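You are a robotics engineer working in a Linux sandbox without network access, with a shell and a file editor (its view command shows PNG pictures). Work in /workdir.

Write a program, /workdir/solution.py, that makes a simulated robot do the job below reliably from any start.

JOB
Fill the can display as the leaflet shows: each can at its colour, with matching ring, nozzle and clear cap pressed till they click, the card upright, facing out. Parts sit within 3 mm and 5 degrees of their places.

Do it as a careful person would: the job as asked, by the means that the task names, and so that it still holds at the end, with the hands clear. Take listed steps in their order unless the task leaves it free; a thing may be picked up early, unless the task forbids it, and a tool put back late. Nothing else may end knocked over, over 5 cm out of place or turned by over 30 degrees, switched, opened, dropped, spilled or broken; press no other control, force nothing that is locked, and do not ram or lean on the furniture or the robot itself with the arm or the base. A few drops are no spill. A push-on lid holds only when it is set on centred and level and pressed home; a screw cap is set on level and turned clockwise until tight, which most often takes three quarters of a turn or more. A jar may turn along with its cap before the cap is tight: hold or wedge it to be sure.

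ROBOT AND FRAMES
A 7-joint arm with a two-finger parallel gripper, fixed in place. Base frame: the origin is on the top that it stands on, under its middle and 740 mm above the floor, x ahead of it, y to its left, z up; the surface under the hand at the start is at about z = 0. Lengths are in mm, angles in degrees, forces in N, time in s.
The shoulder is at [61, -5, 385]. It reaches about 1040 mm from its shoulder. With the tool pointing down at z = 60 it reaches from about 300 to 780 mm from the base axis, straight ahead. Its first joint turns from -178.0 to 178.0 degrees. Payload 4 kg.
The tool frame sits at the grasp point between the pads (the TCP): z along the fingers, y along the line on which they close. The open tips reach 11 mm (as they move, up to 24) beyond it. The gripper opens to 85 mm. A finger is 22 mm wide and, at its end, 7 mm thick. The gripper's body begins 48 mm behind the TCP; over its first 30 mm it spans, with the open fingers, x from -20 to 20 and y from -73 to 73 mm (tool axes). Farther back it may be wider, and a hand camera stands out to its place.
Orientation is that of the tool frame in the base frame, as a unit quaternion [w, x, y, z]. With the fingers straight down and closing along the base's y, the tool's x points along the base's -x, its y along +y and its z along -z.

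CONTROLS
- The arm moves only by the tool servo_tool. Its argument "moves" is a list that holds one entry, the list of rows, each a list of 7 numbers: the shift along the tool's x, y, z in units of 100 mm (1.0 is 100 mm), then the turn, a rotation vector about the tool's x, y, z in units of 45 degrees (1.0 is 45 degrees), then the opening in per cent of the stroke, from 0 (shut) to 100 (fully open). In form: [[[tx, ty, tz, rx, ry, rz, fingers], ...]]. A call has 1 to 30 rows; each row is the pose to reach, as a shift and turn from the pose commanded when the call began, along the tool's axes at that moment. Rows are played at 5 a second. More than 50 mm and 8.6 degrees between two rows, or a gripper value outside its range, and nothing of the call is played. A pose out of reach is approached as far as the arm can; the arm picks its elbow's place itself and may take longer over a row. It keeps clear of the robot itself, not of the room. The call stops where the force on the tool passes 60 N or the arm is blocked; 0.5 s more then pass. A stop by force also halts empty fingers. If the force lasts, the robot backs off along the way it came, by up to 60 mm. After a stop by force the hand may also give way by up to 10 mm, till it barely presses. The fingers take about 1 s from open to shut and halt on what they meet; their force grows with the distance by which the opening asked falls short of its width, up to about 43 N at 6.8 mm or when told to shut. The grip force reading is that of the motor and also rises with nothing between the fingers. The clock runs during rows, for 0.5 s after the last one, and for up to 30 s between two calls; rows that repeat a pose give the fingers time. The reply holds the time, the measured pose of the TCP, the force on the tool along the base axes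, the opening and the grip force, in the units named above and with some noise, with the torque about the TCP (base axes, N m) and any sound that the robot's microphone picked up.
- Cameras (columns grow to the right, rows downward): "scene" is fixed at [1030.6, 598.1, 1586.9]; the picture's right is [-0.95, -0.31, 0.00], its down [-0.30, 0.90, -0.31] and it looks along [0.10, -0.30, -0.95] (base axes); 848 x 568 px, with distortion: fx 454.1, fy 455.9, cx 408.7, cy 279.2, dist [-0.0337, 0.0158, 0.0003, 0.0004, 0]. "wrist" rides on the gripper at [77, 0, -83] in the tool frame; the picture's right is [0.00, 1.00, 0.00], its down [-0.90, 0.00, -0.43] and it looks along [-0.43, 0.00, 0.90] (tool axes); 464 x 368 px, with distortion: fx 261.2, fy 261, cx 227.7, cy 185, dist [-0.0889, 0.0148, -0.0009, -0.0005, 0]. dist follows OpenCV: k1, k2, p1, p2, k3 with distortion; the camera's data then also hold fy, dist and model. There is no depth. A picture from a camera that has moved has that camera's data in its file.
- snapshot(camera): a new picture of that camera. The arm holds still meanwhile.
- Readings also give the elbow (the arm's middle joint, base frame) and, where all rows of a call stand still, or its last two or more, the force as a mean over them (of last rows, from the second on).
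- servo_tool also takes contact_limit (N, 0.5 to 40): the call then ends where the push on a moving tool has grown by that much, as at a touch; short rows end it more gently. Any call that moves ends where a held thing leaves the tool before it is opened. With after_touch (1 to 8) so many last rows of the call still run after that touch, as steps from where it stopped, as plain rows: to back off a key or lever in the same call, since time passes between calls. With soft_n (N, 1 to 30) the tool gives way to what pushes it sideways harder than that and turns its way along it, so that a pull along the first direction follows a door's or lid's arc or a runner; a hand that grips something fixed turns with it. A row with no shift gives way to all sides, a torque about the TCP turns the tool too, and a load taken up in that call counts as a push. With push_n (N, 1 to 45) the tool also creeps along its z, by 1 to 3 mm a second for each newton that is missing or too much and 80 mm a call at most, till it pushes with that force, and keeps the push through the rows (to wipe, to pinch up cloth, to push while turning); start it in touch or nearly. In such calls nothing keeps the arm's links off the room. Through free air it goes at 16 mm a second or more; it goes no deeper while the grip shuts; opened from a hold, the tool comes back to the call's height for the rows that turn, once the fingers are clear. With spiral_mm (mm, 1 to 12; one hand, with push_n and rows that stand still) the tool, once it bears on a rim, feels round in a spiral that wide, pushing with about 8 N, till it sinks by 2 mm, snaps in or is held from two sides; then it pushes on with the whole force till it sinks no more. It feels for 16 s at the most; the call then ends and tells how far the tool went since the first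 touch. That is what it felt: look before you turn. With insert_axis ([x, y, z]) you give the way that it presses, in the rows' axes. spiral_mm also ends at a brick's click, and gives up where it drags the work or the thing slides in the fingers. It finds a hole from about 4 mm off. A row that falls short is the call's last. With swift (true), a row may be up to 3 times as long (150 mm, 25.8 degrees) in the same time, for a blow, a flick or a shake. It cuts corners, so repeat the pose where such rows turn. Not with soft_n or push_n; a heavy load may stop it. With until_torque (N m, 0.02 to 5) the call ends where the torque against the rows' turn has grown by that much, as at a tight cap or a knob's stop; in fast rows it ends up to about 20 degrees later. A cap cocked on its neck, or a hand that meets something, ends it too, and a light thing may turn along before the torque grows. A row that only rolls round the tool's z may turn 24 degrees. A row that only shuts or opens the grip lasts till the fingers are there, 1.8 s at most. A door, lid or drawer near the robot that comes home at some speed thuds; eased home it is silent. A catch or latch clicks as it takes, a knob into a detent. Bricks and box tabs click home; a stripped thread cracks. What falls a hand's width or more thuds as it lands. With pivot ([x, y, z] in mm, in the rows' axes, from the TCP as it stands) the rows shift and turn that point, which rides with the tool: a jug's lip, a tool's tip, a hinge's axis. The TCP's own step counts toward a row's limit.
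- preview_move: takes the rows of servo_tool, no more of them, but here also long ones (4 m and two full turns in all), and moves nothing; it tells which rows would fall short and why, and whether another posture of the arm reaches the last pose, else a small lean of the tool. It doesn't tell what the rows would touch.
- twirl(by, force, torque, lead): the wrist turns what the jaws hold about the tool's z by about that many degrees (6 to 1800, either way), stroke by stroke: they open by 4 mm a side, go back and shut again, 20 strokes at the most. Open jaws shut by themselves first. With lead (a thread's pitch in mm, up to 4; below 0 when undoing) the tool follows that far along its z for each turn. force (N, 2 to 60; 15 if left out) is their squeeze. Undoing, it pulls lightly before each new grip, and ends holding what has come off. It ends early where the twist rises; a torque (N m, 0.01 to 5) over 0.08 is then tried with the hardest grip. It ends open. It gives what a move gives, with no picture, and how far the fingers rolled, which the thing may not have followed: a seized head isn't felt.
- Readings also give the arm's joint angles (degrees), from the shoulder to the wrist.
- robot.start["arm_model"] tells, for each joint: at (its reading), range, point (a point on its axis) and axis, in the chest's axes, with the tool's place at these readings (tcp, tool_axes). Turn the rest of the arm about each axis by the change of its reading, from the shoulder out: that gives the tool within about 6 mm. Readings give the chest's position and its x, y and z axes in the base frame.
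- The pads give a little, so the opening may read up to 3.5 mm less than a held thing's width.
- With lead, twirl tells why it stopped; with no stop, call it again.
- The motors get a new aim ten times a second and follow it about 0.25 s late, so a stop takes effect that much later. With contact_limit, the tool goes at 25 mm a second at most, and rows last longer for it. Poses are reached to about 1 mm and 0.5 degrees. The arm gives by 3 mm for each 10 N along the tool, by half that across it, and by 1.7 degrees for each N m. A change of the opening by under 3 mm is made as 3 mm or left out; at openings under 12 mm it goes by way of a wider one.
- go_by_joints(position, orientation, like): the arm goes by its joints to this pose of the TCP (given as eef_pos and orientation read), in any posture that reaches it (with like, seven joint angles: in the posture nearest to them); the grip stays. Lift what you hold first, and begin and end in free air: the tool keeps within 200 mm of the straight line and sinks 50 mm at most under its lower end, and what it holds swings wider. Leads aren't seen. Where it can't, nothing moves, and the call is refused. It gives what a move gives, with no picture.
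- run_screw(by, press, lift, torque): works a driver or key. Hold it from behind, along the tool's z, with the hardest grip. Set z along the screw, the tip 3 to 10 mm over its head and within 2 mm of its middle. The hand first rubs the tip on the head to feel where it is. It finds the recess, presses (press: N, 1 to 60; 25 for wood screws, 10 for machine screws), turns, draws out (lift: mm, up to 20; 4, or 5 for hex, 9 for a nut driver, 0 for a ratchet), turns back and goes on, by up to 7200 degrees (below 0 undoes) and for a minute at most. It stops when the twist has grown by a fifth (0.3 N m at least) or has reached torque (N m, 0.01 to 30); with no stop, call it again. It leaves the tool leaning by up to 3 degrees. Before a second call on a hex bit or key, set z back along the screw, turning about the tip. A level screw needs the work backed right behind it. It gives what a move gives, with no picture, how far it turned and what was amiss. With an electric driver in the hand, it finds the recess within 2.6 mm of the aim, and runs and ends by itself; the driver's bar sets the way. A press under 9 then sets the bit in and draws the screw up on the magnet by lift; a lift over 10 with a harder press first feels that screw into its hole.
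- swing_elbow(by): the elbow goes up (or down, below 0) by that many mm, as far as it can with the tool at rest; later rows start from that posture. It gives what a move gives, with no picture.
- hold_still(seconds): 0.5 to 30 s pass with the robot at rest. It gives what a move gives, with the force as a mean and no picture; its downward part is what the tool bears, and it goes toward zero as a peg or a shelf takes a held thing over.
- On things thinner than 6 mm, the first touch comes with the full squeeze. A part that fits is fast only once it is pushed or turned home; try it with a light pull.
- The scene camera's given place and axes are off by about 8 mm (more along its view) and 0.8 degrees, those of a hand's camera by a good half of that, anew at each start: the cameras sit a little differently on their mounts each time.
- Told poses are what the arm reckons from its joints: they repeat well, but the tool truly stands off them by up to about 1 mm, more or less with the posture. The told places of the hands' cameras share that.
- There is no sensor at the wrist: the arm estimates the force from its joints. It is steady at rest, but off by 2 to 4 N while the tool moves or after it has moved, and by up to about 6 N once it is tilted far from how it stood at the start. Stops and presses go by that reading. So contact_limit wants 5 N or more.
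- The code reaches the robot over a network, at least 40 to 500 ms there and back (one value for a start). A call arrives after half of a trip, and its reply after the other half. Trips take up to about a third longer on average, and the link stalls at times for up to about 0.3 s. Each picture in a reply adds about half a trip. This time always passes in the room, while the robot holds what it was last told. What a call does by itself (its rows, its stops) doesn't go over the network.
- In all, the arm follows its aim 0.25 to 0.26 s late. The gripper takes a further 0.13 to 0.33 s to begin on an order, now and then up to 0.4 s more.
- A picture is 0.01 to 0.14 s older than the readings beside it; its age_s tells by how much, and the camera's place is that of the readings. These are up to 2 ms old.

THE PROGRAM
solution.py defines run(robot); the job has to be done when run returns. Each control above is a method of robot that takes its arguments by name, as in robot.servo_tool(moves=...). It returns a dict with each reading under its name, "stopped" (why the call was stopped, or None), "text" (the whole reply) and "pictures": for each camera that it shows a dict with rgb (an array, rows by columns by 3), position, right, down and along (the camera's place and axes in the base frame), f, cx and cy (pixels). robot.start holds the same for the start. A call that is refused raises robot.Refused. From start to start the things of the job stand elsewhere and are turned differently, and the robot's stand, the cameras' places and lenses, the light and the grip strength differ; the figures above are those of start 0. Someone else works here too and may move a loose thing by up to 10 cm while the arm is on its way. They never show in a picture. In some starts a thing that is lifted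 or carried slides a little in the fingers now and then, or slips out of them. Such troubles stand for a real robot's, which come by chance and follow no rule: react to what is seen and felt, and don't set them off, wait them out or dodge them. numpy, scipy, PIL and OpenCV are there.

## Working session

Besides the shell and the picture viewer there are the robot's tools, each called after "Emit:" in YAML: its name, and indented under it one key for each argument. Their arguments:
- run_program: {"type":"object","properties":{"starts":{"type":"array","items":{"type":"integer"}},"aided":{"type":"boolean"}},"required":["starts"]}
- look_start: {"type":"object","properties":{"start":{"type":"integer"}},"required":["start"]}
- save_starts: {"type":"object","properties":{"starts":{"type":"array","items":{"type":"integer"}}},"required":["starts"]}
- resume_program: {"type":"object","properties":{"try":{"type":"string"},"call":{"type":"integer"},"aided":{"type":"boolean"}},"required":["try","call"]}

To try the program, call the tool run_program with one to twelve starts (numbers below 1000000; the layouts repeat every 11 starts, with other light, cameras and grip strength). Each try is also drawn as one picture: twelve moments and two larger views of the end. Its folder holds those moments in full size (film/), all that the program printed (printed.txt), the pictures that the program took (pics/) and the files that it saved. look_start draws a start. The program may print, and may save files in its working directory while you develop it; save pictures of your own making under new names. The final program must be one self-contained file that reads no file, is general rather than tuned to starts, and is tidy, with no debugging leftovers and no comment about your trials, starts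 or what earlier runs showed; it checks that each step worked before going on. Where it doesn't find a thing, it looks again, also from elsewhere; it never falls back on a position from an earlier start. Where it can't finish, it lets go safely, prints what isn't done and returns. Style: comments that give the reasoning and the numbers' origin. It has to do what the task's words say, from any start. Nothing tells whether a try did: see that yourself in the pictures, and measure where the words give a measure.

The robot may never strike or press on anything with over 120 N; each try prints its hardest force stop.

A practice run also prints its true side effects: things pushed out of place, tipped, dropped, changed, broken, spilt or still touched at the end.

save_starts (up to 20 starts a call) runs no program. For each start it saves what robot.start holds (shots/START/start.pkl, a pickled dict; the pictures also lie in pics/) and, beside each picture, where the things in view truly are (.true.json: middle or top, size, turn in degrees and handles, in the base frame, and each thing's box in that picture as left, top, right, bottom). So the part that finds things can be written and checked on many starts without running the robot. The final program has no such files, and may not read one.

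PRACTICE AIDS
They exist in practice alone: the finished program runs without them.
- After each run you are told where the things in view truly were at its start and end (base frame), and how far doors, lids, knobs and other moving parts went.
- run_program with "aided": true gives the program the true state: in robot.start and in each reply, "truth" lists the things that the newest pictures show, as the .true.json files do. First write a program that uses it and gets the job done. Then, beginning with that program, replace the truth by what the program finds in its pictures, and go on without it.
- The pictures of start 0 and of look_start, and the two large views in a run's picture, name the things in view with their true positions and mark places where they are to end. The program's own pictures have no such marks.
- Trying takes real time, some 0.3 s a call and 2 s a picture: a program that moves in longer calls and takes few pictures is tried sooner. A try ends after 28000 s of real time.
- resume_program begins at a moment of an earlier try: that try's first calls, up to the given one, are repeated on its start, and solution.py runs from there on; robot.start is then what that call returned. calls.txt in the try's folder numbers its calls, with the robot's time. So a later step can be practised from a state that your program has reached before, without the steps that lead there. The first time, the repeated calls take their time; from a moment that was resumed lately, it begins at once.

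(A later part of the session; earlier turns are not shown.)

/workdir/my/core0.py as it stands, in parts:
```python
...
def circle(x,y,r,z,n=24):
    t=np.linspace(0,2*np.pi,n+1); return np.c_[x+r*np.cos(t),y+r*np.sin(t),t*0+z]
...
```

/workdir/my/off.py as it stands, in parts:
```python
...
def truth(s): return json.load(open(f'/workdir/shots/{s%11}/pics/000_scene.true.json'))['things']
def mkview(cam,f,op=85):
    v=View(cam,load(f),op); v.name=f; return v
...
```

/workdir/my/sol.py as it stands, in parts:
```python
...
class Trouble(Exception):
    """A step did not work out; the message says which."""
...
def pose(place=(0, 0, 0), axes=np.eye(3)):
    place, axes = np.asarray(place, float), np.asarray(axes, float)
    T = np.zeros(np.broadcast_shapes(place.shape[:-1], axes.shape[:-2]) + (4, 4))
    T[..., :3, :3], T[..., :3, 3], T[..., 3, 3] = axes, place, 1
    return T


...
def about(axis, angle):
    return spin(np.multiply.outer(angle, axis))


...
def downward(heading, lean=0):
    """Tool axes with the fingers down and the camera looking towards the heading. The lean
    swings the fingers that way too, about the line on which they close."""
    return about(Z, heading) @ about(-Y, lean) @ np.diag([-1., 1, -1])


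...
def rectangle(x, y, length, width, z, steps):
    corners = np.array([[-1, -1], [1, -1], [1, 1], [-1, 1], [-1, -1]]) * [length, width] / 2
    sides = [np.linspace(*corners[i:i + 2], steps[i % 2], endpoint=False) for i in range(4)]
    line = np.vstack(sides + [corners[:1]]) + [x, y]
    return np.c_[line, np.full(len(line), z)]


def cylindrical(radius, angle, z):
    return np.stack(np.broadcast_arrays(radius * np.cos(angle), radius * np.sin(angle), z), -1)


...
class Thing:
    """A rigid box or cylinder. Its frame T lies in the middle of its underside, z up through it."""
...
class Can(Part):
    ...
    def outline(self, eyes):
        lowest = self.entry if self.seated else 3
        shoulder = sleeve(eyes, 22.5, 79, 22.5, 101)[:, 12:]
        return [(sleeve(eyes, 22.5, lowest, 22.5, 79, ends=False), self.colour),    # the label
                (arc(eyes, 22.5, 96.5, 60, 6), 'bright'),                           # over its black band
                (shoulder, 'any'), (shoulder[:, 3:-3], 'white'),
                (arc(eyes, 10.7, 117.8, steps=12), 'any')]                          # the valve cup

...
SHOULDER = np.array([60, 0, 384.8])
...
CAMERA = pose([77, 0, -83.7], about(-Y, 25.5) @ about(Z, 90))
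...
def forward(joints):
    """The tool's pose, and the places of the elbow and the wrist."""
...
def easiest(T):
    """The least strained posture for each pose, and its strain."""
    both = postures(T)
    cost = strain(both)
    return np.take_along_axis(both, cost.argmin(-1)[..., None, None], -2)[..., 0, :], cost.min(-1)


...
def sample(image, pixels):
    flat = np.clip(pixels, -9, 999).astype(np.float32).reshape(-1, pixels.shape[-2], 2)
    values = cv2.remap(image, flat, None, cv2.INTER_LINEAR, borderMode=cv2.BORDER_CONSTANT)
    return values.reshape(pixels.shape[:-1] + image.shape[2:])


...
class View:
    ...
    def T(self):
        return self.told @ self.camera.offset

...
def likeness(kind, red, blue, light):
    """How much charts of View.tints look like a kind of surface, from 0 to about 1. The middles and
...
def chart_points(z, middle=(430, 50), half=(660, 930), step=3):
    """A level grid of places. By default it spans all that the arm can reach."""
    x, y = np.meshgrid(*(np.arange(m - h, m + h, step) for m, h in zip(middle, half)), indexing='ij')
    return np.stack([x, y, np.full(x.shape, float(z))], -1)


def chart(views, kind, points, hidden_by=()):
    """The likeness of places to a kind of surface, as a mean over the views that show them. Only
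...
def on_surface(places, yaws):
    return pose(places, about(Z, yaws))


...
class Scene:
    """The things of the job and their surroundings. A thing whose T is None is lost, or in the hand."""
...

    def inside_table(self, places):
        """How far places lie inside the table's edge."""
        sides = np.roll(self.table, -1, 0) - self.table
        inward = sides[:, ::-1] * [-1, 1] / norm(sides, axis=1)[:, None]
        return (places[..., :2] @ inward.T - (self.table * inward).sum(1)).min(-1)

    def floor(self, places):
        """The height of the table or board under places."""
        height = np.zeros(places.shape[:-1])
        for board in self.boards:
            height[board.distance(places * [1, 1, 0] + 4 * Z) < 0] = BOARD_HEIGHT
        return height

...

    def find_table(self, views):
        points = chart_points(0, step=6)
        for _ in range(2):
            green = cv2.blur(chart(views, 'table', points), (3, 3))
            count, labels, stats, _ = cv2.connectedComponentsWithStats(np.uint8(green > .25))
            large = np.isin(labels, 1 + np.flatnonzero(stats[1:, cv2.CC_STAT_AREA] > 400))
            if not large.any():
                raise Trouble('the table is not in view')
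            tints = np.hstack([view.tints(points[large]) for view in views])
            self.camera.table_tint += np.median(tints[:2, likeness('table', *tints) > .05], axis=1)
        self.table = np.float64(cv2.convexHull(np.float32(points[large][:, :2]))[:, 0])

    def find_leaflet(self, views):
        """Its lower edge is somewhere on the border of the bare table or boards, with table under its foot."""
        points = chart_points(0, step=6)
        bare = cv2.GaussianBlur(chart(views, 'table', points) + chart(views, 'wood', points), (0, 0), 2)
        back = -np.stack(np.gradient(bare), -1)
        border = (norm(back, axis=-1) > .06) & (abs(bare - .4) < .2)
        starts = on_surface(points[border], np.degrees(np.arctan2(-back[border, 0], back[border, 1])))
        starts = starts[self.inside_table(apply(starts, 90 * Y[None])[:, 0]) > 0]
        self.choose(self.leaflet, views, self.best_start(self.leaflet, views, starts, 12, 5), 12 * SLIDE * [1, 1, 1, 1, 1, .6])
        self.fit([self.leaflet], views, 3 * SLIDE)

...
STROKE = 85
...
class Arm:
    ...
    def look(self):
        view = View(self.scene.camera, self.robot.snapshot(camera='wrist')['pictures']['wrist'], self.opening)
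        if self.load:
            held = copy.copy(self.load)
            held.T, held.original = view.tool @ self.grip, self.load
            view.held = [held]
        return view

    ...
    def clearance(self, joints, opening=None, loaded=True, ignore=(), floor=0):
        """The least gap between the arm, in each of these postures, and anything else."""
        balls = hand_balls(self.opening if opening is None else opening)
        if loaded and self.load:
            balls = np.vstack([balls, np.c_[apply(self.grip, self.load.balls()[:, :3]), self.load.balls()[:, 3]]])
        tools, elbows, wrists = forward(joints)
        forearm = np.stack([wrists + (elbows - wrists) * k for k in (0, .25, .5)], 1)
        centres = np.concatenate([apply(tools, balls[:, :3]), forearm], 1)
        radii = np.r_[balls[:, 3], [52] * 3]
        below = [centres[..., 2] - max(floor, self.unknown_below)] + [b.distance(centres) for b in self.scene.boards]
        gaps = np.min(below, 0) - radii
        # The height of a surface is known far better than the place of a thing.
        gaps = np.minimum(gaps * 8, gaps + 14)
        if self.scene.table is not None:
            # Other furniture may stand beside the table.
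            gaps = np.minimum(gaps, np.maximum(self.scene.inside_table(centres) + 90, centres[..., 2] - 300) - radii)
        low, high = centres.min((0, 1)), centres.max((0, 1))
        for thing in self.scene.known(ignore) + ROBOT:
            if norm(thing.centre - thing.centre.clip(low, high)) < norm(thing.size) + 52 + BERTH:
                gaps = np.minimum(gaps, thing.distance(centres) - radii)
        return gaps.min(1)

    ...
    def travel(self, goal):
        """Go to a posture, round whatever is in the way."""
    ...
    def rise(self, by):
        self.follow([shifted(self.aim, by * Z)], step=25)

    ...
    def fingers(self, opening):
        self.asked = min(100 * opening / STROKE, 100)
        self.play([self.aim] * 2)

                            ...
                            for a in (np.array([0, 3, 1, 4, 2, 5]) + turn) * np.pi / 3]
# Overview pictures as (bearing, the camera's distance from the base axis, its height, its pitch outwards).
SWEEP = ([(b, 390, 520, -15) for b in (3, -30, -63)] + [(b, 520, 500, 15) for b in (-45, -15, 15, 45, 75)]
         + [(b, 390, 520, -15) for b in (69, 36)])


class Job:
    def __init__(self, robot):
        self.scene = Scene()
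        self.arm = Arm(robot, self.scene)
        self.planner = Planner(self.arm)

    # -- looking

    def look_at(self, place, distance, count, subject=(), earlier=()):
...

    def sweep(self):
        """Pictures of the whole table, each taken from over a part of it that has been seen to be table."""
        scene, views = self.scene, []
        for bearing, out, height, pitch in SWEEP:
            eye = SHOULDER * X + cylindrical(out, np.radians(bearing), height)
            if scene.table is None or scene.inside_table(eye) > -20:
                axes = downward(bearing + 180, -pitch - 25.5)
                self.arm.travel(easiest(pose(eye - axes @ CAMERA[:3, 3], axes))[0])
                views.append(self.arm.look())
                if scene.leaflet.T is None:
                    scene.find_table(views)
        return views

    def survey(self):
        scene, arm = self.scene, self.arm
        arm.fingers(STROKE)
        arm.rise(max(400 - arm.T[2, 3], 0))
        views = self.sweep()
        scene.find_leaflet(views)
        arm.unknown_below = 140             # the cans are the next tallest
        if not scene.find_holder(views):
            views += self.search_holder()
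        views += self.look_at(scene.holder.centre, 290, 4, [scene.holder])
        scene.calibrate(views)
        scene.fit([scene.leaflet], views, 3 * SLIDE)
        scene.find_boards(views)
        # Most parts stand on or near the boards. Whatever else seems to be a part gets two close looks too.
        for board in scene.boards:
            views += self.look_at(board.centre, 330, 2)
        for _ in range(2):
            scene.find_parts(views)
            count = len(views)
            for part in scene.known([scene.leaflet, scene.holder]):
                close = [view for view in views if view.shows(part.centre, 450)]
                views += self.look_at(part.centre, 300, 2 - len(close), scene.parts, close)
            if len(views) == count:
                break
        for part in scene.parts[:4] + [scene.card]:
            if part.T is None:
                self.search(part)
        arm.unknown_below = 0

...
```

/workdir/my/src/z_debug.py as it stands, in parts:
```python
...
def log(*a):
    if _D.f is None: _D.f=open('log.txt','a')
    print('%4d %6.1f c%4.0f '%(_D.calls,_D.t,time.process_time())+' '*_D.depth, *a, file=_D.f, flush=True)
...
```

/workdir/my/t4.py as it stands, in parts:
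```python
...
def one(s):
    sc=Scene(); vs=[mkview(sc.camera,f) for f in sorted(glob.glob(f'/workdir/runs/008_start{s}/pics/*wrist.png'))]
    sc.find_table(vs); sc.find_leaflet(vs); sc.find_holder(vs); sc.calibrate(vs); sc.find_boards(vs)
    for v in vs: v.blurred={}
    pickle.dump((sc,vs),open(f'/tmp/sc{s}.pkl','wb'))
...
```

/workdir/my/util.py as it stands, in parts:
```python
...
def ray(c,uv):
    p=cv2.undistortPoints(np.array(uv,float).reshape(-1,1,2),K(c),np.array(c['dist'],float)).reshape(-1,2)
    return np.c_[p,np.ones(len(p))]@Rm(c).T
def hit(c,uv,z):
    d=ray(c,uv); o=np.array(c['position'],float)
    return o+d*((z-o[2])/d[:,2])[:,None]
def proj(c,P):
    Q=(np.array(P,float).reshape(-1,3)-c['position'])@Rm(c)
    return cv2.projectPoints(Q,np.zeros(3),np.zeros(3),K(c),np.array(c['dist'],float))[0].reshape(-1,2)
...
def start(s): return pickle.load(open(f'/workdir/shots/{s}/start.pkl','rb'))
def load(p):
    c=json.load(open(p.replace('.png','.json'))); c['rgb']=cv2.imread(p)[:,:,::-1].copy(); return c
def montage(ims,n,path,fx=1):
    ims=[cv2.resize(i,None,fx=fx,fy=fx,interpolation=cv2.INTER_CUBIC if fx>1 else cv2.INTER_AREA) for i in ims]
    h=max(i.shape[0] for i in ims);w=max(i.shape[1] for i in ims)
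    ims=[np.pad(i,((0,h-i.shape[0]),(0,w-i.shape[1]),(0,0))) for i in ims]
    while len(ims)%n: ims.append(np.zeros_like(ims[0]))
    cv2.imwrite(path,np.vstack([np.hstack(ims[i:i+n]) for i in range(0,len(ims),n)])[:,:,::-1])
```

View /workdir/my/a.png

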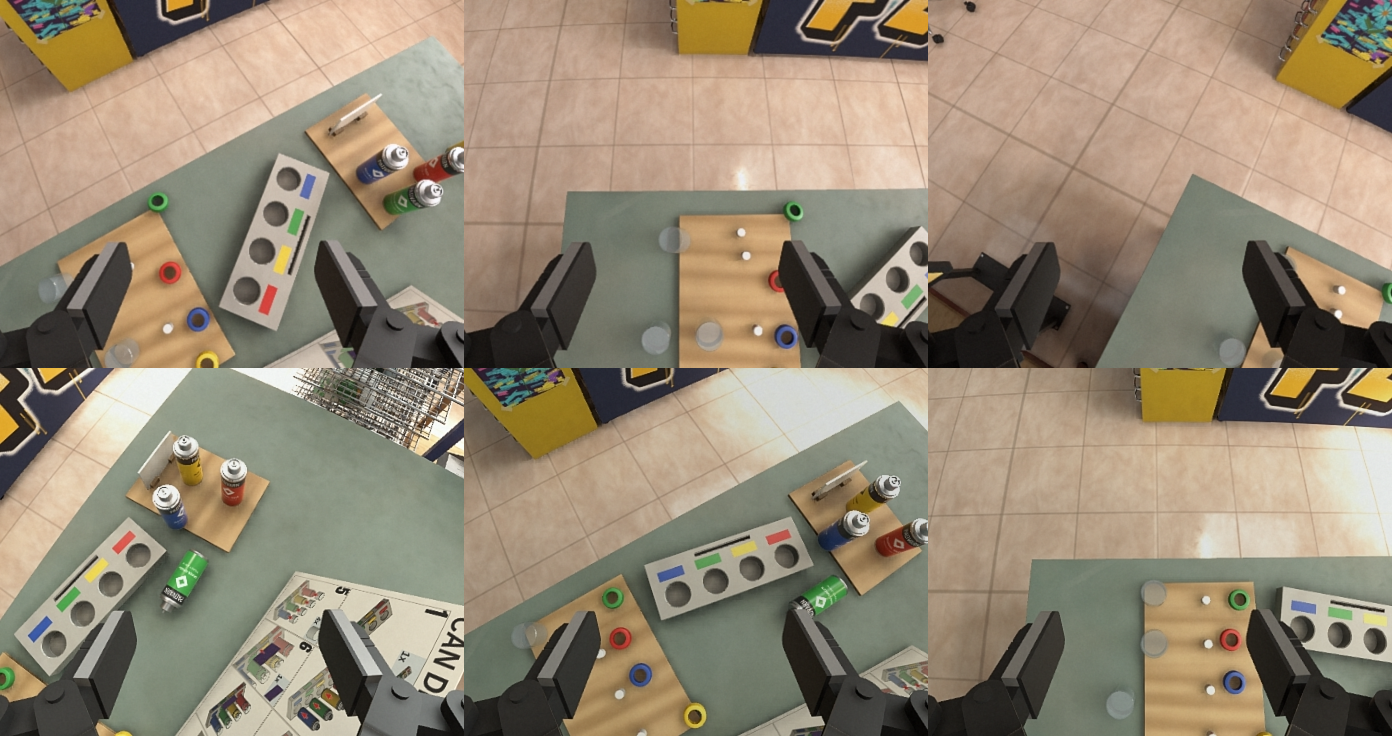

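```bash
cd /workdir/my; cat util.py | head -40; cat > carve.py <<'E'
from ov import *
from util import proj
def frame(s):
    tb=pickle.load(open(f'/workdir/my/lay{s%11}.pkl','rb')).table
    P=cv2.boxPoints(cv2.minAreaRect(np.float32(tb))).astype(float)
    hold=np.array(truth(s)[0]['centre'][:2]); sides=[(P[i],P[(i+1)%4]) for i in range(4)]
    long=sorted(sides,key=lambda a:-norm(a[0]-a[1]))[:2]
    a,b=max(long,key=lambda a:abs(np.cross(a[1]-a[0],np.array([60,0])-a[0])))   # front
    if np.cross(a-[60,0],b-[60,0])>0: a,b=b,a     # a = left
    u=(b-a)/norm(b-a); v=np.array([u[1],-u[0]])
    if v@(np.array([60,0])-a)<0: v=-v
    return a,u,v,norm(b-a)
U,V=np.meshgrid(np.arange(-500,1800,8.),np.arange(-300,1300,8.))
Zs=(100,300,500,700)
free=np.zeros((len(Zs),)+U.shape)
for s in range(20):
    a,u,v,L=frame(s); 
    if s<11: print(s,L,'shoulder',(np.array([60,0])-a)@u,(np.array([60,0])-a)@v)
    fs=glob.glob(f'/workdir/shots/{s}/pics/000_*.png')+glob.glob(f'/workdir/runs/008_start{s}/pics/*wrist.png')+glob.glob(f'/workdir/runs/014_start{s}/pics/*wrist.png')[:10]
    for f in fs:
        c=load(f); im=cv2.GaussianBlur(np.float32(c['rgb']),(0,0),1)+8
        r=np.log(im[...,0]/im[...,1]); b=np.log(im[...,2]/im[...,1]); l=np.log(im.mean(-1))
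        tex=cv2.blur(abs(l-cv2.GaussianBlur(l,(0,0),3)),(7,7))
        ok=(tex<.02)&(im.mean(-1)>90)&(((r>.08)&(r<.3)&(b<-.05)&(b>-.25))|((r<0)&(r>-.2)&(b<-.03)&(b>-.2)))
        ok=cv2.erode(np.uint8(ok),np.ones((5,5)))
        for i,z in enumerate(Zs):
            P=np.dstack([a+U[...,None]*u+V[...,None]*v,U*0+z])
            d=(P-c['position'])@np.array(c['along']); uv=proj(c,P.reshape(-1,3)).reshape(*U.shape,2)
            cosv=d/norm(P-c['position'],axis=-1)
            free[i]+=sample(ok,uv)*(d>50)*(cosv>.6)*(P[...,2]<c['position'][2])
ims=[]
for i,z in enumerate(Zs):
    im=np.dstack([np.uint8(np.clip(free[i]*60,0,255))]*3); im=cv2.resize(im,None,fx=2.4,fy=2.4,interpolation=cv2.INTER_NEAREST)
    k=.3; cv2.rectangle(im,(int(500*k),int(300*k)),(int((500+1265)*k),int((300+805)*k)),(255,0,0),1); cv2.putText(im,str(z),(5,25),0,1,(0,160,0),2); ims.append(im)
montage(ims,2,'/workdir/my/a.png')
E
python carve.py 2>&1 | grep -v -i deprec
```

```text
import numpy as np, cv2, json, pickle
def K(c): return np.array([[c['f'],0,c['cx']],[0,c.get('fy',c['f']),c['cy']],[0,0,1.]])
def Rm(c): return np.array([c['right'],c['down'],c['along']],float).T
def ray(c,uv):
    p=cv2.undistortPoints(np.array(uv,float).reshape(-1,1,2),K(c),np.array(c['dist'],float)).reshape(-1,2)
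    return np.c_[p,np.ones(len(p))]@Rm(c).T
def hit(c,uv,z):
    d=ray(c,uv); o=np.array(c['position'],float)
    return o+d*((z-o[2])/d[:,2])[:,None]
def proj(c,P):
    Q=(np.array(P,float).reshape(-1,3)-c['position'])@Rm(c)
    return cv2.projectPoints(Q,np.zeros(3),np.zeros(3),K(c),np.array(c['dist'],float))[0].reshape(-1,2)
def tri(obs):
    A=np.zeros((3,3));b=np.zeros(3)
    for c,uv in obs:
        d=ray(c,[uv])[0];d/=np.linalg.norm(d);M=np.eye(3)-np.outer(d,d);A+=M;b+=M@np.array(c['position'],float)
    return np.linalg.solve(A,b)
def start(s): return pickle.load(open(f'/workdir/shots/{s}/start.pkl','rb'))
def load(p):
    c=json.load(open(p.replace('.png','.json'))); c['rgb']=cv2.imread(p)[:,:,::-1].copy(); return c
def montage(ims,n,path,fx=1):
    ims=[cv2.resize(i,None,fx=fx,fy=fx,interpolation=cv2.INTER_CUBIC if fx>1 else cv2.INTER_AREA) for i in ims]
    h=max(i.shape[0] for i in ims);w=max(i.shape[1] for i in ims)
    ims=[np.pad(i,((0,h-i.shape[0]),(0,w-i.shape[1]),(0,0))) for i in ims]
    while len(ims)%n: ims.append(np.zeros_like(ims[0]))
    cv2.imwrite(path,np.vstack([np.hstack(ims[i:i+n]) for i in range(0,len(ims),n)])[:,:,::-1])
  a,b=max(long,key=lambda a:abs(np.cross(a[1]-a[0],np.array([60,0])-a[0])))   # front
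  if np.cross(a-[60,0],b-[60,0])>0: a,b=b,a     # a = left
0 1266.0 shoulder 764.0 634.0
1 1257.061181944965 shoulder 252.0408465574061 649.1522680107056
2 1257.8041323750965 shoulder 242.571764822964 649.7377345206698
3 1234.60833205578 shoulder 431.334909386173 649.1239031932489
4 1257.106399751198 shoulder 347.5948665182324 648.7174530465829
5 1260.3620719646158 shoulder 256.156361851267 648.7615948190388
6 1260.0 shoulder 956.0 484.0
7 1260.0 shoulder 962.0 484.0
8 1260.0641545993099 shoulder 244.65870971872292 653.3665711198355
9 1260.0642193368685 shoulder 346.4822907395843 649.1238897204616
10 1255.8213628578849 shoulder 861.2557910333277 552.957604003864
```

View /workdir/my/a.png

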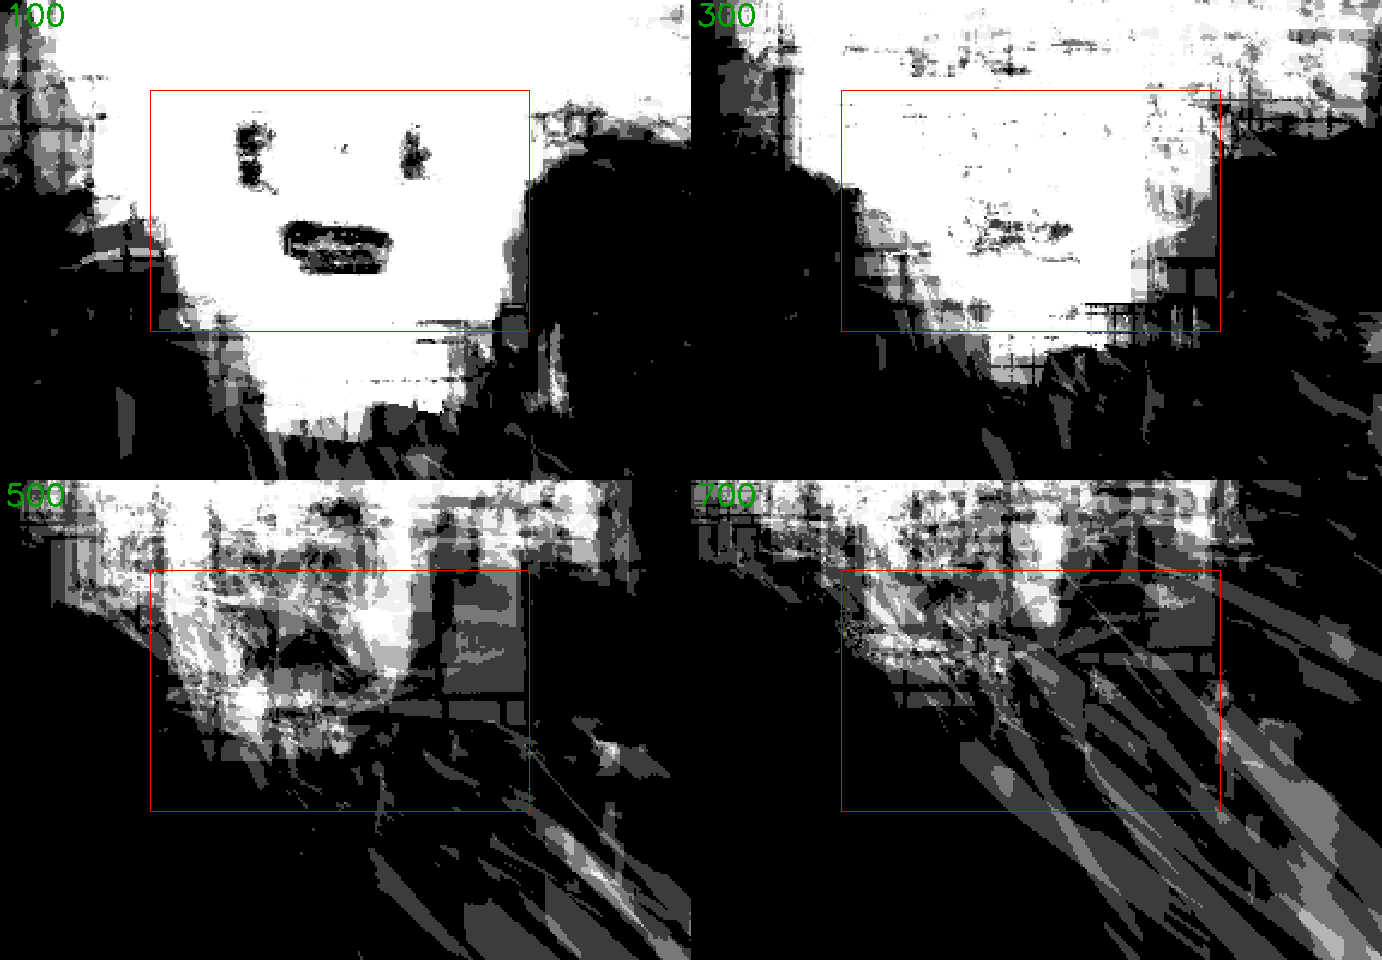

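```bash
cd /workdir/my; python - <<'E' 2>&1 | grep -v -i "deprec\|cross"
exec(open('carve.py').read().split('U,V=')[0])
ims=[]
for s in (1,2,6,10,3,9):
    a,u,v,L=frame(s); c=load(f'/workdir/shots/{s}/pics/000_scene.png'); im=cv2.resize(c['rgb'],None,fx=2,fy=2,interpolation=cv2.INTER_CUBIC)
    im=np.uint8(255*(im/255)**.7)
    # wall on the table's left edge
    for z in range(0,801,200):
        P=np.array([[*(a+v*t),z] for t in range(0,801,20)]); 
        for t,p in zip(range(0,801,20),proj(c,P)*2):
            if abs(p).max()<3000: cv2.circle(im,tuple(p.astype(int)),3 if t%200==0 else 1,(255,0,255) if z else (0,255,255),-1)
    im=im[300:1136,1150:] if s not in (3,9) else im[:836,:546]
    im=im.copy(); cv2.putText(im,str(s),(5,25),0,1,(255,255,0),2); ims.append(im)
montage(ims,3,'a.png')
E
```

```text
(no output)
```

View /workdir/my/a.png

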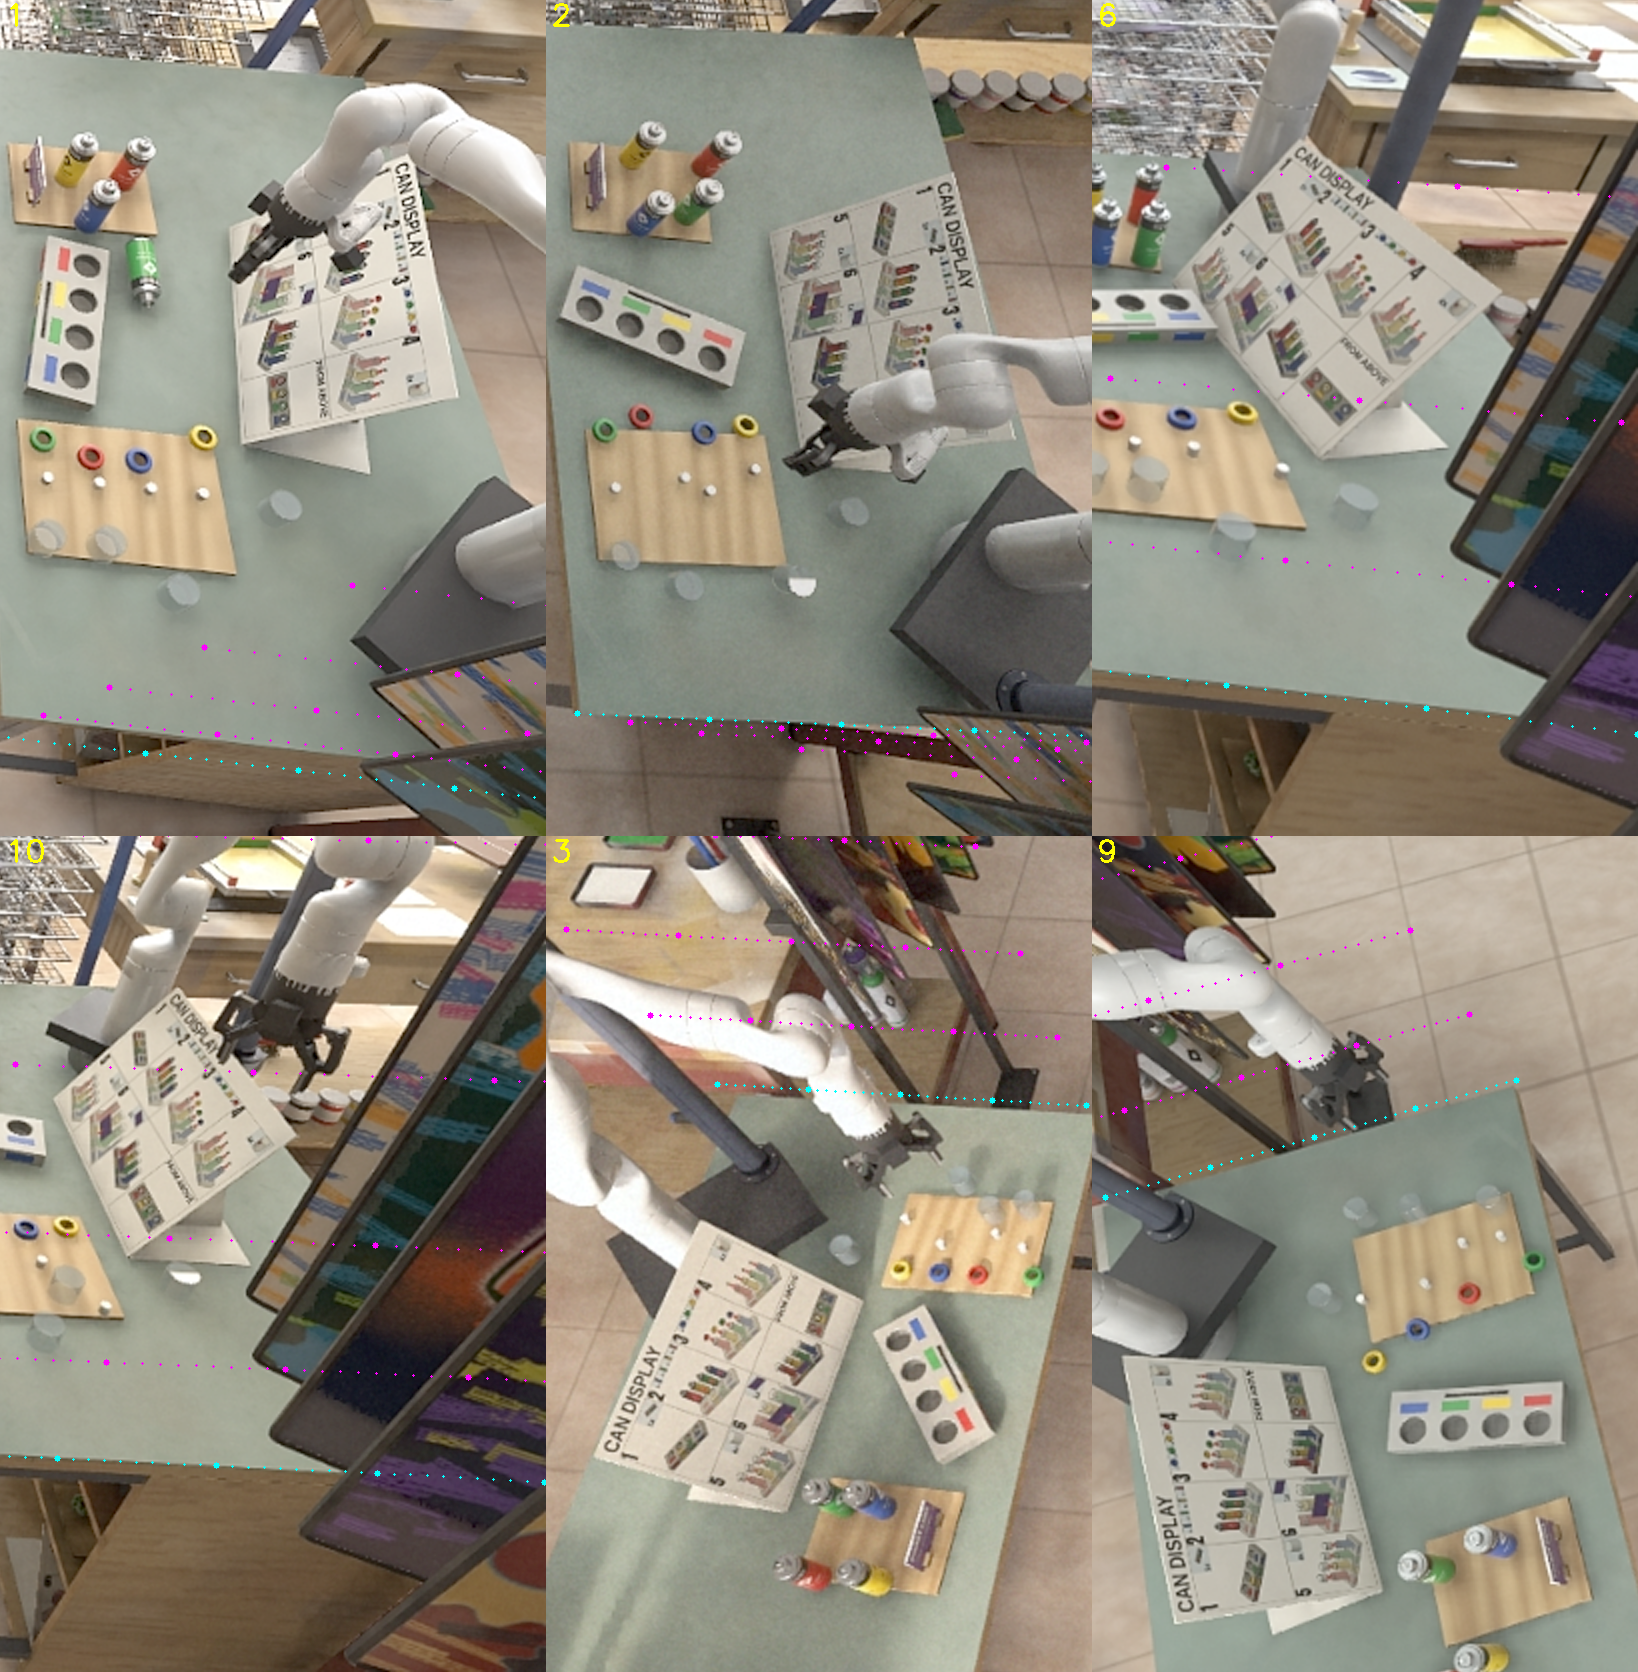

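```bash
cd /workdir/my; python - <<'E' 2>&1 | grep -v -i "deprec\|cross"
exec(open('carve.py').read().split('U,V=')[0])
from util import ray,hit
def R(s,uv,edge=None):
    a,u,v,L=frame(s); c=load(f'/workdir/shots/{s}/pics/000_scene.png')
    M=np.array([[*u,0],[*v,0],[0,0,1]]); o=M@(np.array(c['position'])-[*a,0]); d=M@ray(c,[uv])[0]
    e=M@(hit(c,[edge],0)[0]-[*a,0]); o[0]-=e[0]
    print(s,'edge u',e[0].round(),'cam',o.round())
    return o,d/norm(d)
def tri(*rays):
    A=sum(np.eye(3)-np.outer(d,d) for o,d in rays); b=sum((np.eye(3)-np.outer(d,d))@o for o,d in rays); p=np.linalg.solve(A,b)
    return p.round(),[norm(np.cross(p-o,d)).round() for o,d in rays]
f=lambda x,y:((x+1150)/2,(y+300)/2)
print('top',tri(R(1,f(372,686),f(200,733)),R(2,f(374,709),f(200,720))))
print('bottom',tri(R(6,f(355,485),f(200,690)),R(10,f(247,462),f(200,627))))
print('top1,bottom6',R(1,f(372,686),f(200,733)),R(6,f(355,485),f(200,690)))
for s,p,e in ((1,f(372,686),f(200,733)),(2,f(374,709),f(200,720)),(6,f(355,485),f(200,690)),(10,f(247,462),f(200,627))):
    o,d=R(s,p,e); print([ (o+d*(z-o[2])/d[2]).round().tolist() for z in (100,200,300,900,1000,1100)])
E
```

```text
1 edge u 32.0 cam [-231. -418. 1425.]
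2 edge u 1.0 cam [  60. -553. 1597.]
top (array([ 31., 364., 241.]), [np.float64(2.0), np.float64(2.0)])
6 edge u 3.0 cam [-650. -208.  925.]
10 edge u 3.0 cam [-610. -264. 1008.]
bottom (array([-15., 294., 328.]), [np.float64(4.0), np.float64(4.0)])
1 edge u 32.0 cam [-231. -418. 1425.]
6 edge u 3.0 cam [-650. -208.  925.]
top1,bottom6 (array([-231. , -418.2, 1424.9]), array([ 0.2,  0.5, -0.8])) (array([-649.6, -207.7,  924.8]), array([ 0.6,  0.5, -0.6]))
1 edge u 32.0 cam [-231. -418. 1425.]
[[62.0, 460.0, 100.0], [40.0, 394.0, 200.0], [18.0, 328.0, 300.0], [-115.0, -70.0, 900.0], [-137.0, -137.0, 1000.0], [-159.0, -203.0, 1100.0]]
2 edge u 1.0 cam [  60. -553. 1597.]
[[28.0, 457.0, 100.0], [30.0, 390.0, 200.0], [32.0, 322.0, 300.0], [45.0, -83.0, 900.0], [47.0, -150.0, 1000.0], [49.0, -218.0, 1100.0]]
6 edge u 3.0 cam [-650. -208.  925.]
[[224.0, 479.0, 100.0], [118.0, 396.0, 200.0], [12.0, 313.0, 300.0], [-623.0, -187.0, 900.0], [-729.0, -270.0, 1000.0], [-835.0, -354.0, 1100.0]]
10 edge u 3.0 cam [-610. -264. 1008.]
[[188.0, 489.0, 100.0], [100.0, 406.0, 200.0], [12.0, 323.0, 300.0], [-515.0, -174.0, 900.0], [-603.0, -257.0, 1000.0], [-691.0, -340.0, 1100.0]]
```

```bash
cd /workdir/my; python - <<'E' 2>&1 | grep -v -i "deprec\|cross"
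exec(open('carve.py').read().split('U,V=')[0])
from util import start
for s in range(20):
    a,u,v,L=frame(s); st=start(s); q=np.array(st['joint angles']); T,e,w=forward(q)
    f=lambda p:np.array([(p[:2]-a)@u,(p[:2]-a)@v,p[2]]).round()
    print(s,'tcp',f(np.array(st['eef_pos'])),'cam',f((T@CAMERA)[:3,3]),'wrist',f(w),'elbow',f(e),q.round())
E
```

```text
0 tcp [905. 169. 314.] cam [904. 255. 403.] wrist [904. 178. 628.] elbow [710. 402. 732.] [  13.   34.   50.   88.  -27.   71. -139.]
1 tcp [618. 332. 260.] cam [558. 393. 349.] wrist [612. 339. 575.] elbow [341. 408. 718.] [  25.   38.   47.   93.  -30.   63. -150.]
2 tcp [372. 273. 259.] cam [321. 323. 340.] wrist [375. 268. 566.] elbow [369. 513. 762.] [  2.  26. -33. 108.  18.  51. 137.]
3 tcp [380. 148. 332.] cam [326. 201. 414.] wrist [381. 147. 640.] elbow [427. 438. 749.] [ 46.  30.  -7.  80.   4.  70. 126.]
4 tcp [474. 203. 340.] cam [423. 252. 421.] wrist [477. 197. 647.] elbow [462. 491. 758.] [  9.  28. -31.  87.  15.  69. 138.]
5 tcp [ 84. 163. 280.] cam [ 30. 215. 362.] wrist [ 85. 161. 588.] elbow [195. 418. 732.] [ 60.  34.  -8.  83.   5.  63. 111.]
6 tcp [883.   5. 275.] cam [882.  74. 352.] wrist [882.  -3. 578.] elbow [1064.  224.  698.] [-22.  42. -54.  89.  36.  68. 141.]
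7 tcp [608. 175. 344.] cam [607. 251. 427.] wrist [607. 174. 652.] elbow [837. 355. 766.] [ 44.  25.  -7.  86.   3.  69. 128.]
8 tcp [718. 526. 356.] cam [660. 583. 443.] wrist [714. 528. 668.] elbow [413. 550. 756.] [ -13.   28.   27.   81.  -13.   74. -139.]
9 tcp [152. 170. 260.] cam [ 99. 223. 342.] wrist [153. 168. 568.] elbow [276. 411. 725.] [ 62.  36.  -9.  84.   6.  60. 108.]
10 tcp [373. 479. 356.] cam [426. 531. 438.] wrist [371. 477. 664.] elbow [671. 500. 756.] [ 30.  28. -11.  80.   5.  73. 139.]
11 tcp [430. 437. 324.] cam [429. 512. 407.] wrist [429. 435. 633.] elbow [668. 568. 789.] [ 55.  16.  -5. 104.   2.  60. 119.]
12 tcp [151. 184. 325.] cam [ 97. 236. 408.] wrist [152. 182. 633.] elbow [227. 460. 760.] [ 53.  27.  -7.  87.   4.  66. 119.]
13 tcp [513. 246. 356.] cam [465. 293. 434.] wrist [519. 239. 660.] elbow [461. 541. 727.] [-19.  36. -52.  80.  28.  78. 146.]
14 tcp [485. 161. 283.] cam [432. 213. 365.] wrist [486. 159. 591.] elbow [491. 434. 742.] [ 29.  32. -15.  88.   9.  61. 134.]
15 tcp [149. 212. 259.] cam [ 96. 265. 343.] wrist [150. 210. 569.] elbow [273. 441. 743.] [ 64.  32.  -7.  92.   4.  56. 107.]
16 tcp [742. 534. 343.] cam [683. 591. 430.] wrist [738. 536. 656.] elbow [438. 546. 750.] [ -15.   30.   26.   81.  -13.   72. -137.]
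17 tcp [558. 251. 307.] cam [557. 326. 390.] wrist [557. 249. 616.] elbow [804. 377. 762.] [ 55.  26.  -7.  92.   3.  62. 118.]
18 tcp [751.  64. 256.] cam [749. 136. 336.] wrist [750.  60. 562.] elbow [930. 252. 734.] [  8.  34. -29.  94.  19.  57. 137.]
19 tcp [742. 473. 273.] cam [684. 531. 361.] wrist [738. 477. 587.] elbow [452. 496. 715.] [  -8.   38.   30.   81.  -20.   66. -139.]
```

```bash
cd /workdir/my; cat > ed.py <<'E'
def sub(f,a,b,n=1):
    p='/workdir/my/src/'+[x for x in __import__('os').listdir('/workdir/my/src') if x.startswith(f)][0]; s=open(p).read()
    assert s.count(a)==n,(f,s.count(a),a[:80]); open(p,'w').write(s.replace(a,b))
def between(f,a,b,new):
    p='/workdir/my/src/'+[x for x in __import__('os').listdir('/workdir/my/src') if x.startswith(f)][0]; s=open(p).read()
    assert s.count(a)==1,(f,s.count(a),a[:80]); i=s.index(a); j=s.index(b,i+len(a)) if b else len(s); open(p,'w').write(s[:i]+new+s[j:])
E
cp -r src src_014
python - <<'E'
from ed import *
between('e','    def inside_table(','    def floor(','''    def table_margins(self, places):
        """How far places lie inside the table's two ends, and inside its two long sides."""
        return self.table.size[:2] / 2 - abs((places - self.table.centre) @ self.table.T[:3, :2])

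    def inside_table(self, places):
        return self.table_margins(places).min(-1)

''')
between('e','    def find_table(','    def find_leaflet(','''    def bare_table(self, views):
        """The places, as x and y, that show the table's green. Its exact tint is learnt on the way."""
        points = chart_points(0, step=6)
        for _ in range(2):
            green = cv2.blur(chart(views, 'table', points), (3, 3))
            _, labels, stats, _ = cv2.connectedComponentsWithStats(np.uint8(green > .25))
            large = np.isin(labels, 1 + np.flatnonzero(stats[1:, cv2.CC_STAT_AREA] > 400))
            if not large.any():
                raise Trouble('the table is not in view')
            tints = np.hstack([view.tints(points[large]) for view in views])
            self.camera.table_tint += np.median(tints[:2, likeness('table', *tints) > .05], axis=1)
        return np.float32(points[large][:, :2])

    def find_table(self, views):
        """The smallest rectangle round the green, but for stray patches, with its x along its length."""
        points = self.bare_table(views)
        rough = cv2.minAreaRect(points)[2]
        frames = about(Z, rough + np.arange(-10, 10, .25))[:, :2, :2]
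        low, high = np.quantile(points @ frames, [.01, .99], axis=1)
        best = (high - low).prod(1).argmin()
        middle, size = frames[best] @ (low + high)[best] / 2, (high - low)[best] * 1.02 + 6
        yaw = np.degrees(np.arctan2(*frames[best, ::-1, 0])) + 90 * (size[0] < size[1])
        self.table = Thing('table', on_surface([*middle, 0], yaw), (max(size), min(size), 0))

''')
sub('f','''            # Other furniture may stand beside the table.
            gaps = np.minimum(gaps, np.maximum(self.scene.inside_table(centres) + 90, centres[..., 2] - 300) - radii)
''','''            # Tall furniture stands right at the table's ends; its long sides face aisles.
            gaps = np.minimum(gaps, (self.scene.table_margins(centres) + [-30, 200]).min(-1) - radii)
''')
between('h','# Overview pictures as','class Job','''# Overview pictures as (bearing, the camera's distance from the base axis, its height, its pitch outwards).
SWEEP = ([(3, 440, 520, 22)] + [(b, 440, 520, 22) for b in (-25, -53)]
         + [(b, 390, 520, -15) for b in (-63, -30, 3, 36, 69)] + [(b, 440, 520, 22) for b in (80, 55, 30)])


''')
between('h','    def sweep(self):','        scene.find_leaflet(views)','''    def sweep(self):
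        """Pictures of the whole table. Only the room straight ahead is known to be free, so the arm
        first swings there; from then on the hand stays well inside what it has seen to be table."""
        arm, views, seen = self.arm, [], None
        arm.rise(max(400 - arm.T[2, 3], 0))
        x, y, _ = arm.T[:3, 3] - SHOULDER
        arm.travel(arm.joints - np.degrees(np.arctan2(y, x)) * np.eye(7)[0])
        for bearing, out, height, pitch in SWEEP:
            eye = SHOULDER * X + cylindrical(out, np.radians(bearing), height)
            if seen is None or abs(bearing) < 10 or cv2.pointPolygonTest(seen, tuple(eye[:2]), True) > 125:
                axes = downward(bearing + 180, -pitch - 25.5)
                arm.travel(easiest(pose(eye - axes @ CAMERA[:3, 3], axes))[0])
                views.append(arm.look())
                seen = cv2.convexHull(self.scene.bare_table(views))
        return views

    def survey(self):
        scene, arm = self.scene, self.arm
        arm.fingers(STROKE)
        views = self.sweep()
        scene.find_table(views)
''')
E
python - <<'E' 2>&1 | grep -v -i "deprec\|cross"
from ov import *
for b,o,h,p in SWEEP:
    eye = SHOULDER * X + cylindrical(o, np.radians(b), h); axes = downward(b + 180, -p - 25.5); T=pose(eye - axes @ CAMERA[:3, 3], axes)
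    print(b,easiest(T),T[:3,3])
for s in range(12):
    sc=Scene(); vs=[mkview(sc.camera,f) for f in sorted(glob.glob(f'/workdir/runs/008_start{s}/pics/*wrist.png'))]
    sc.find_table(vs); t=sc.table
    print(s,t.size,'yaw %.1f'%np.degrees(np.arctan2(t.T[1,0],t.T[0,0])),sc.table_margins(SHOULDER))
    if s<11:
        L=pickle.load(open(f'lay{s}.pkl','rb')); L.table=t; pickle.dump(L,open(f'lay{s}.pkl','wb'))
E
```

```text
3 (array([  3. ,  -4.1,   0. , 131. ,   0. ,   5.6,  -0. ]), np.float64(1.905217167519759)) [509.1  23.5 406.7]
-25 (array([-25. ,  -4.1,   0. , 131. ,   0. ,   5.6,  -0. ]), np.float64(1.9052171675197616)) [ 467.6 -190.   406.7]
-53 (array([-53. ,  -4.1,   0. , 131. ,  -0. ,   5.6,   0. ]), np.float64(1.9052171675197673)) [ 330.6 -359.1  406.7]
-63 (array([-63. ,  -4.3,   0. , 108.4,   0. ,  65.4,   0. ]), np.float64(0.9657225634175935)) [ 209.6 -293.6  423.7]
-30 (array([-30. ,  -4.3,   0. , 108.4,   0. ,  65.4,   0. ]), np.float64(0.9657225634175935)) [ 345.4 -164.8  423.7]
3 (array([  3. ,  -4.3,   0. , 108.4,   0. ,  65.4,  -0. ]), np.float64(0.9657225634175935)) [389.1  17.2 423.7]
36 (array([ 36. ,  -4.3,   0. , 108.4,   0. ,  65.4,   0. ]), np.float64(0.9657225634175935)) [326.6 193.7 423.7]
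69 (array([ 69. ,  -4.3,   0. , 108.4,   0. ,  65.4,  -0. ]), np.float64(0.9657225634175937)) [178.1 307.7 423.7]
80 (array([ 80. ,  -4.1,   0. , 131. ,  -0. ,   5.6,   0. ]), np.float64(1.9052171675197638)) [138.1 442.9 406.7]
55 (array([ 55. ,  -4.1,   0. , 131. ,   0. ,   5.6,  -0. ]), np.float64(1.9052171675197695)) [317.9 368.4 406.7]
30 (array([ 30. ,  -4.1,   0. , 131. ,  -0. ,   5.6,   0. ]), np.float64(1.905217167519762)) [449.4 224.8 406.7]
0 [1273.5  811.7    0. ] yaw 89.2 [507.2 175.9]
1 [1260.6  803.1    0. ] yaw 135.1 [251.2 151.7]
2 [1266.5  803.5    0. ] yaw 133.4 [252.5 143.5]
3 [1246.6  800.1    0. ] yaw 133.8 [442.6 142.8]
4 [1264.9  802.6    0. ] yaw 133.7 [354.3 145.7]
5 [1256.9  802.8    0. ] yaw 135.1 [251.2 151.2]
6 [1276.5  764.8    0. ] yaw 88.8 [312.9 278. ]
7 [1276.   765.3    0. ] yaw 89.0 [308.2 278.6]
8 [1270.   803.2    0. ] yaw 134.0 [255.5 142.5]
9 [1265.3  806.6    0. ] yaw 135.0 [349.1 150.9]
10 [1239.3  806.6    0. ] yaw 45.0 [371.5 251.3]
11 [1254.3  790.8    0. ] yaw 89.9 [504.3 157.5]
```

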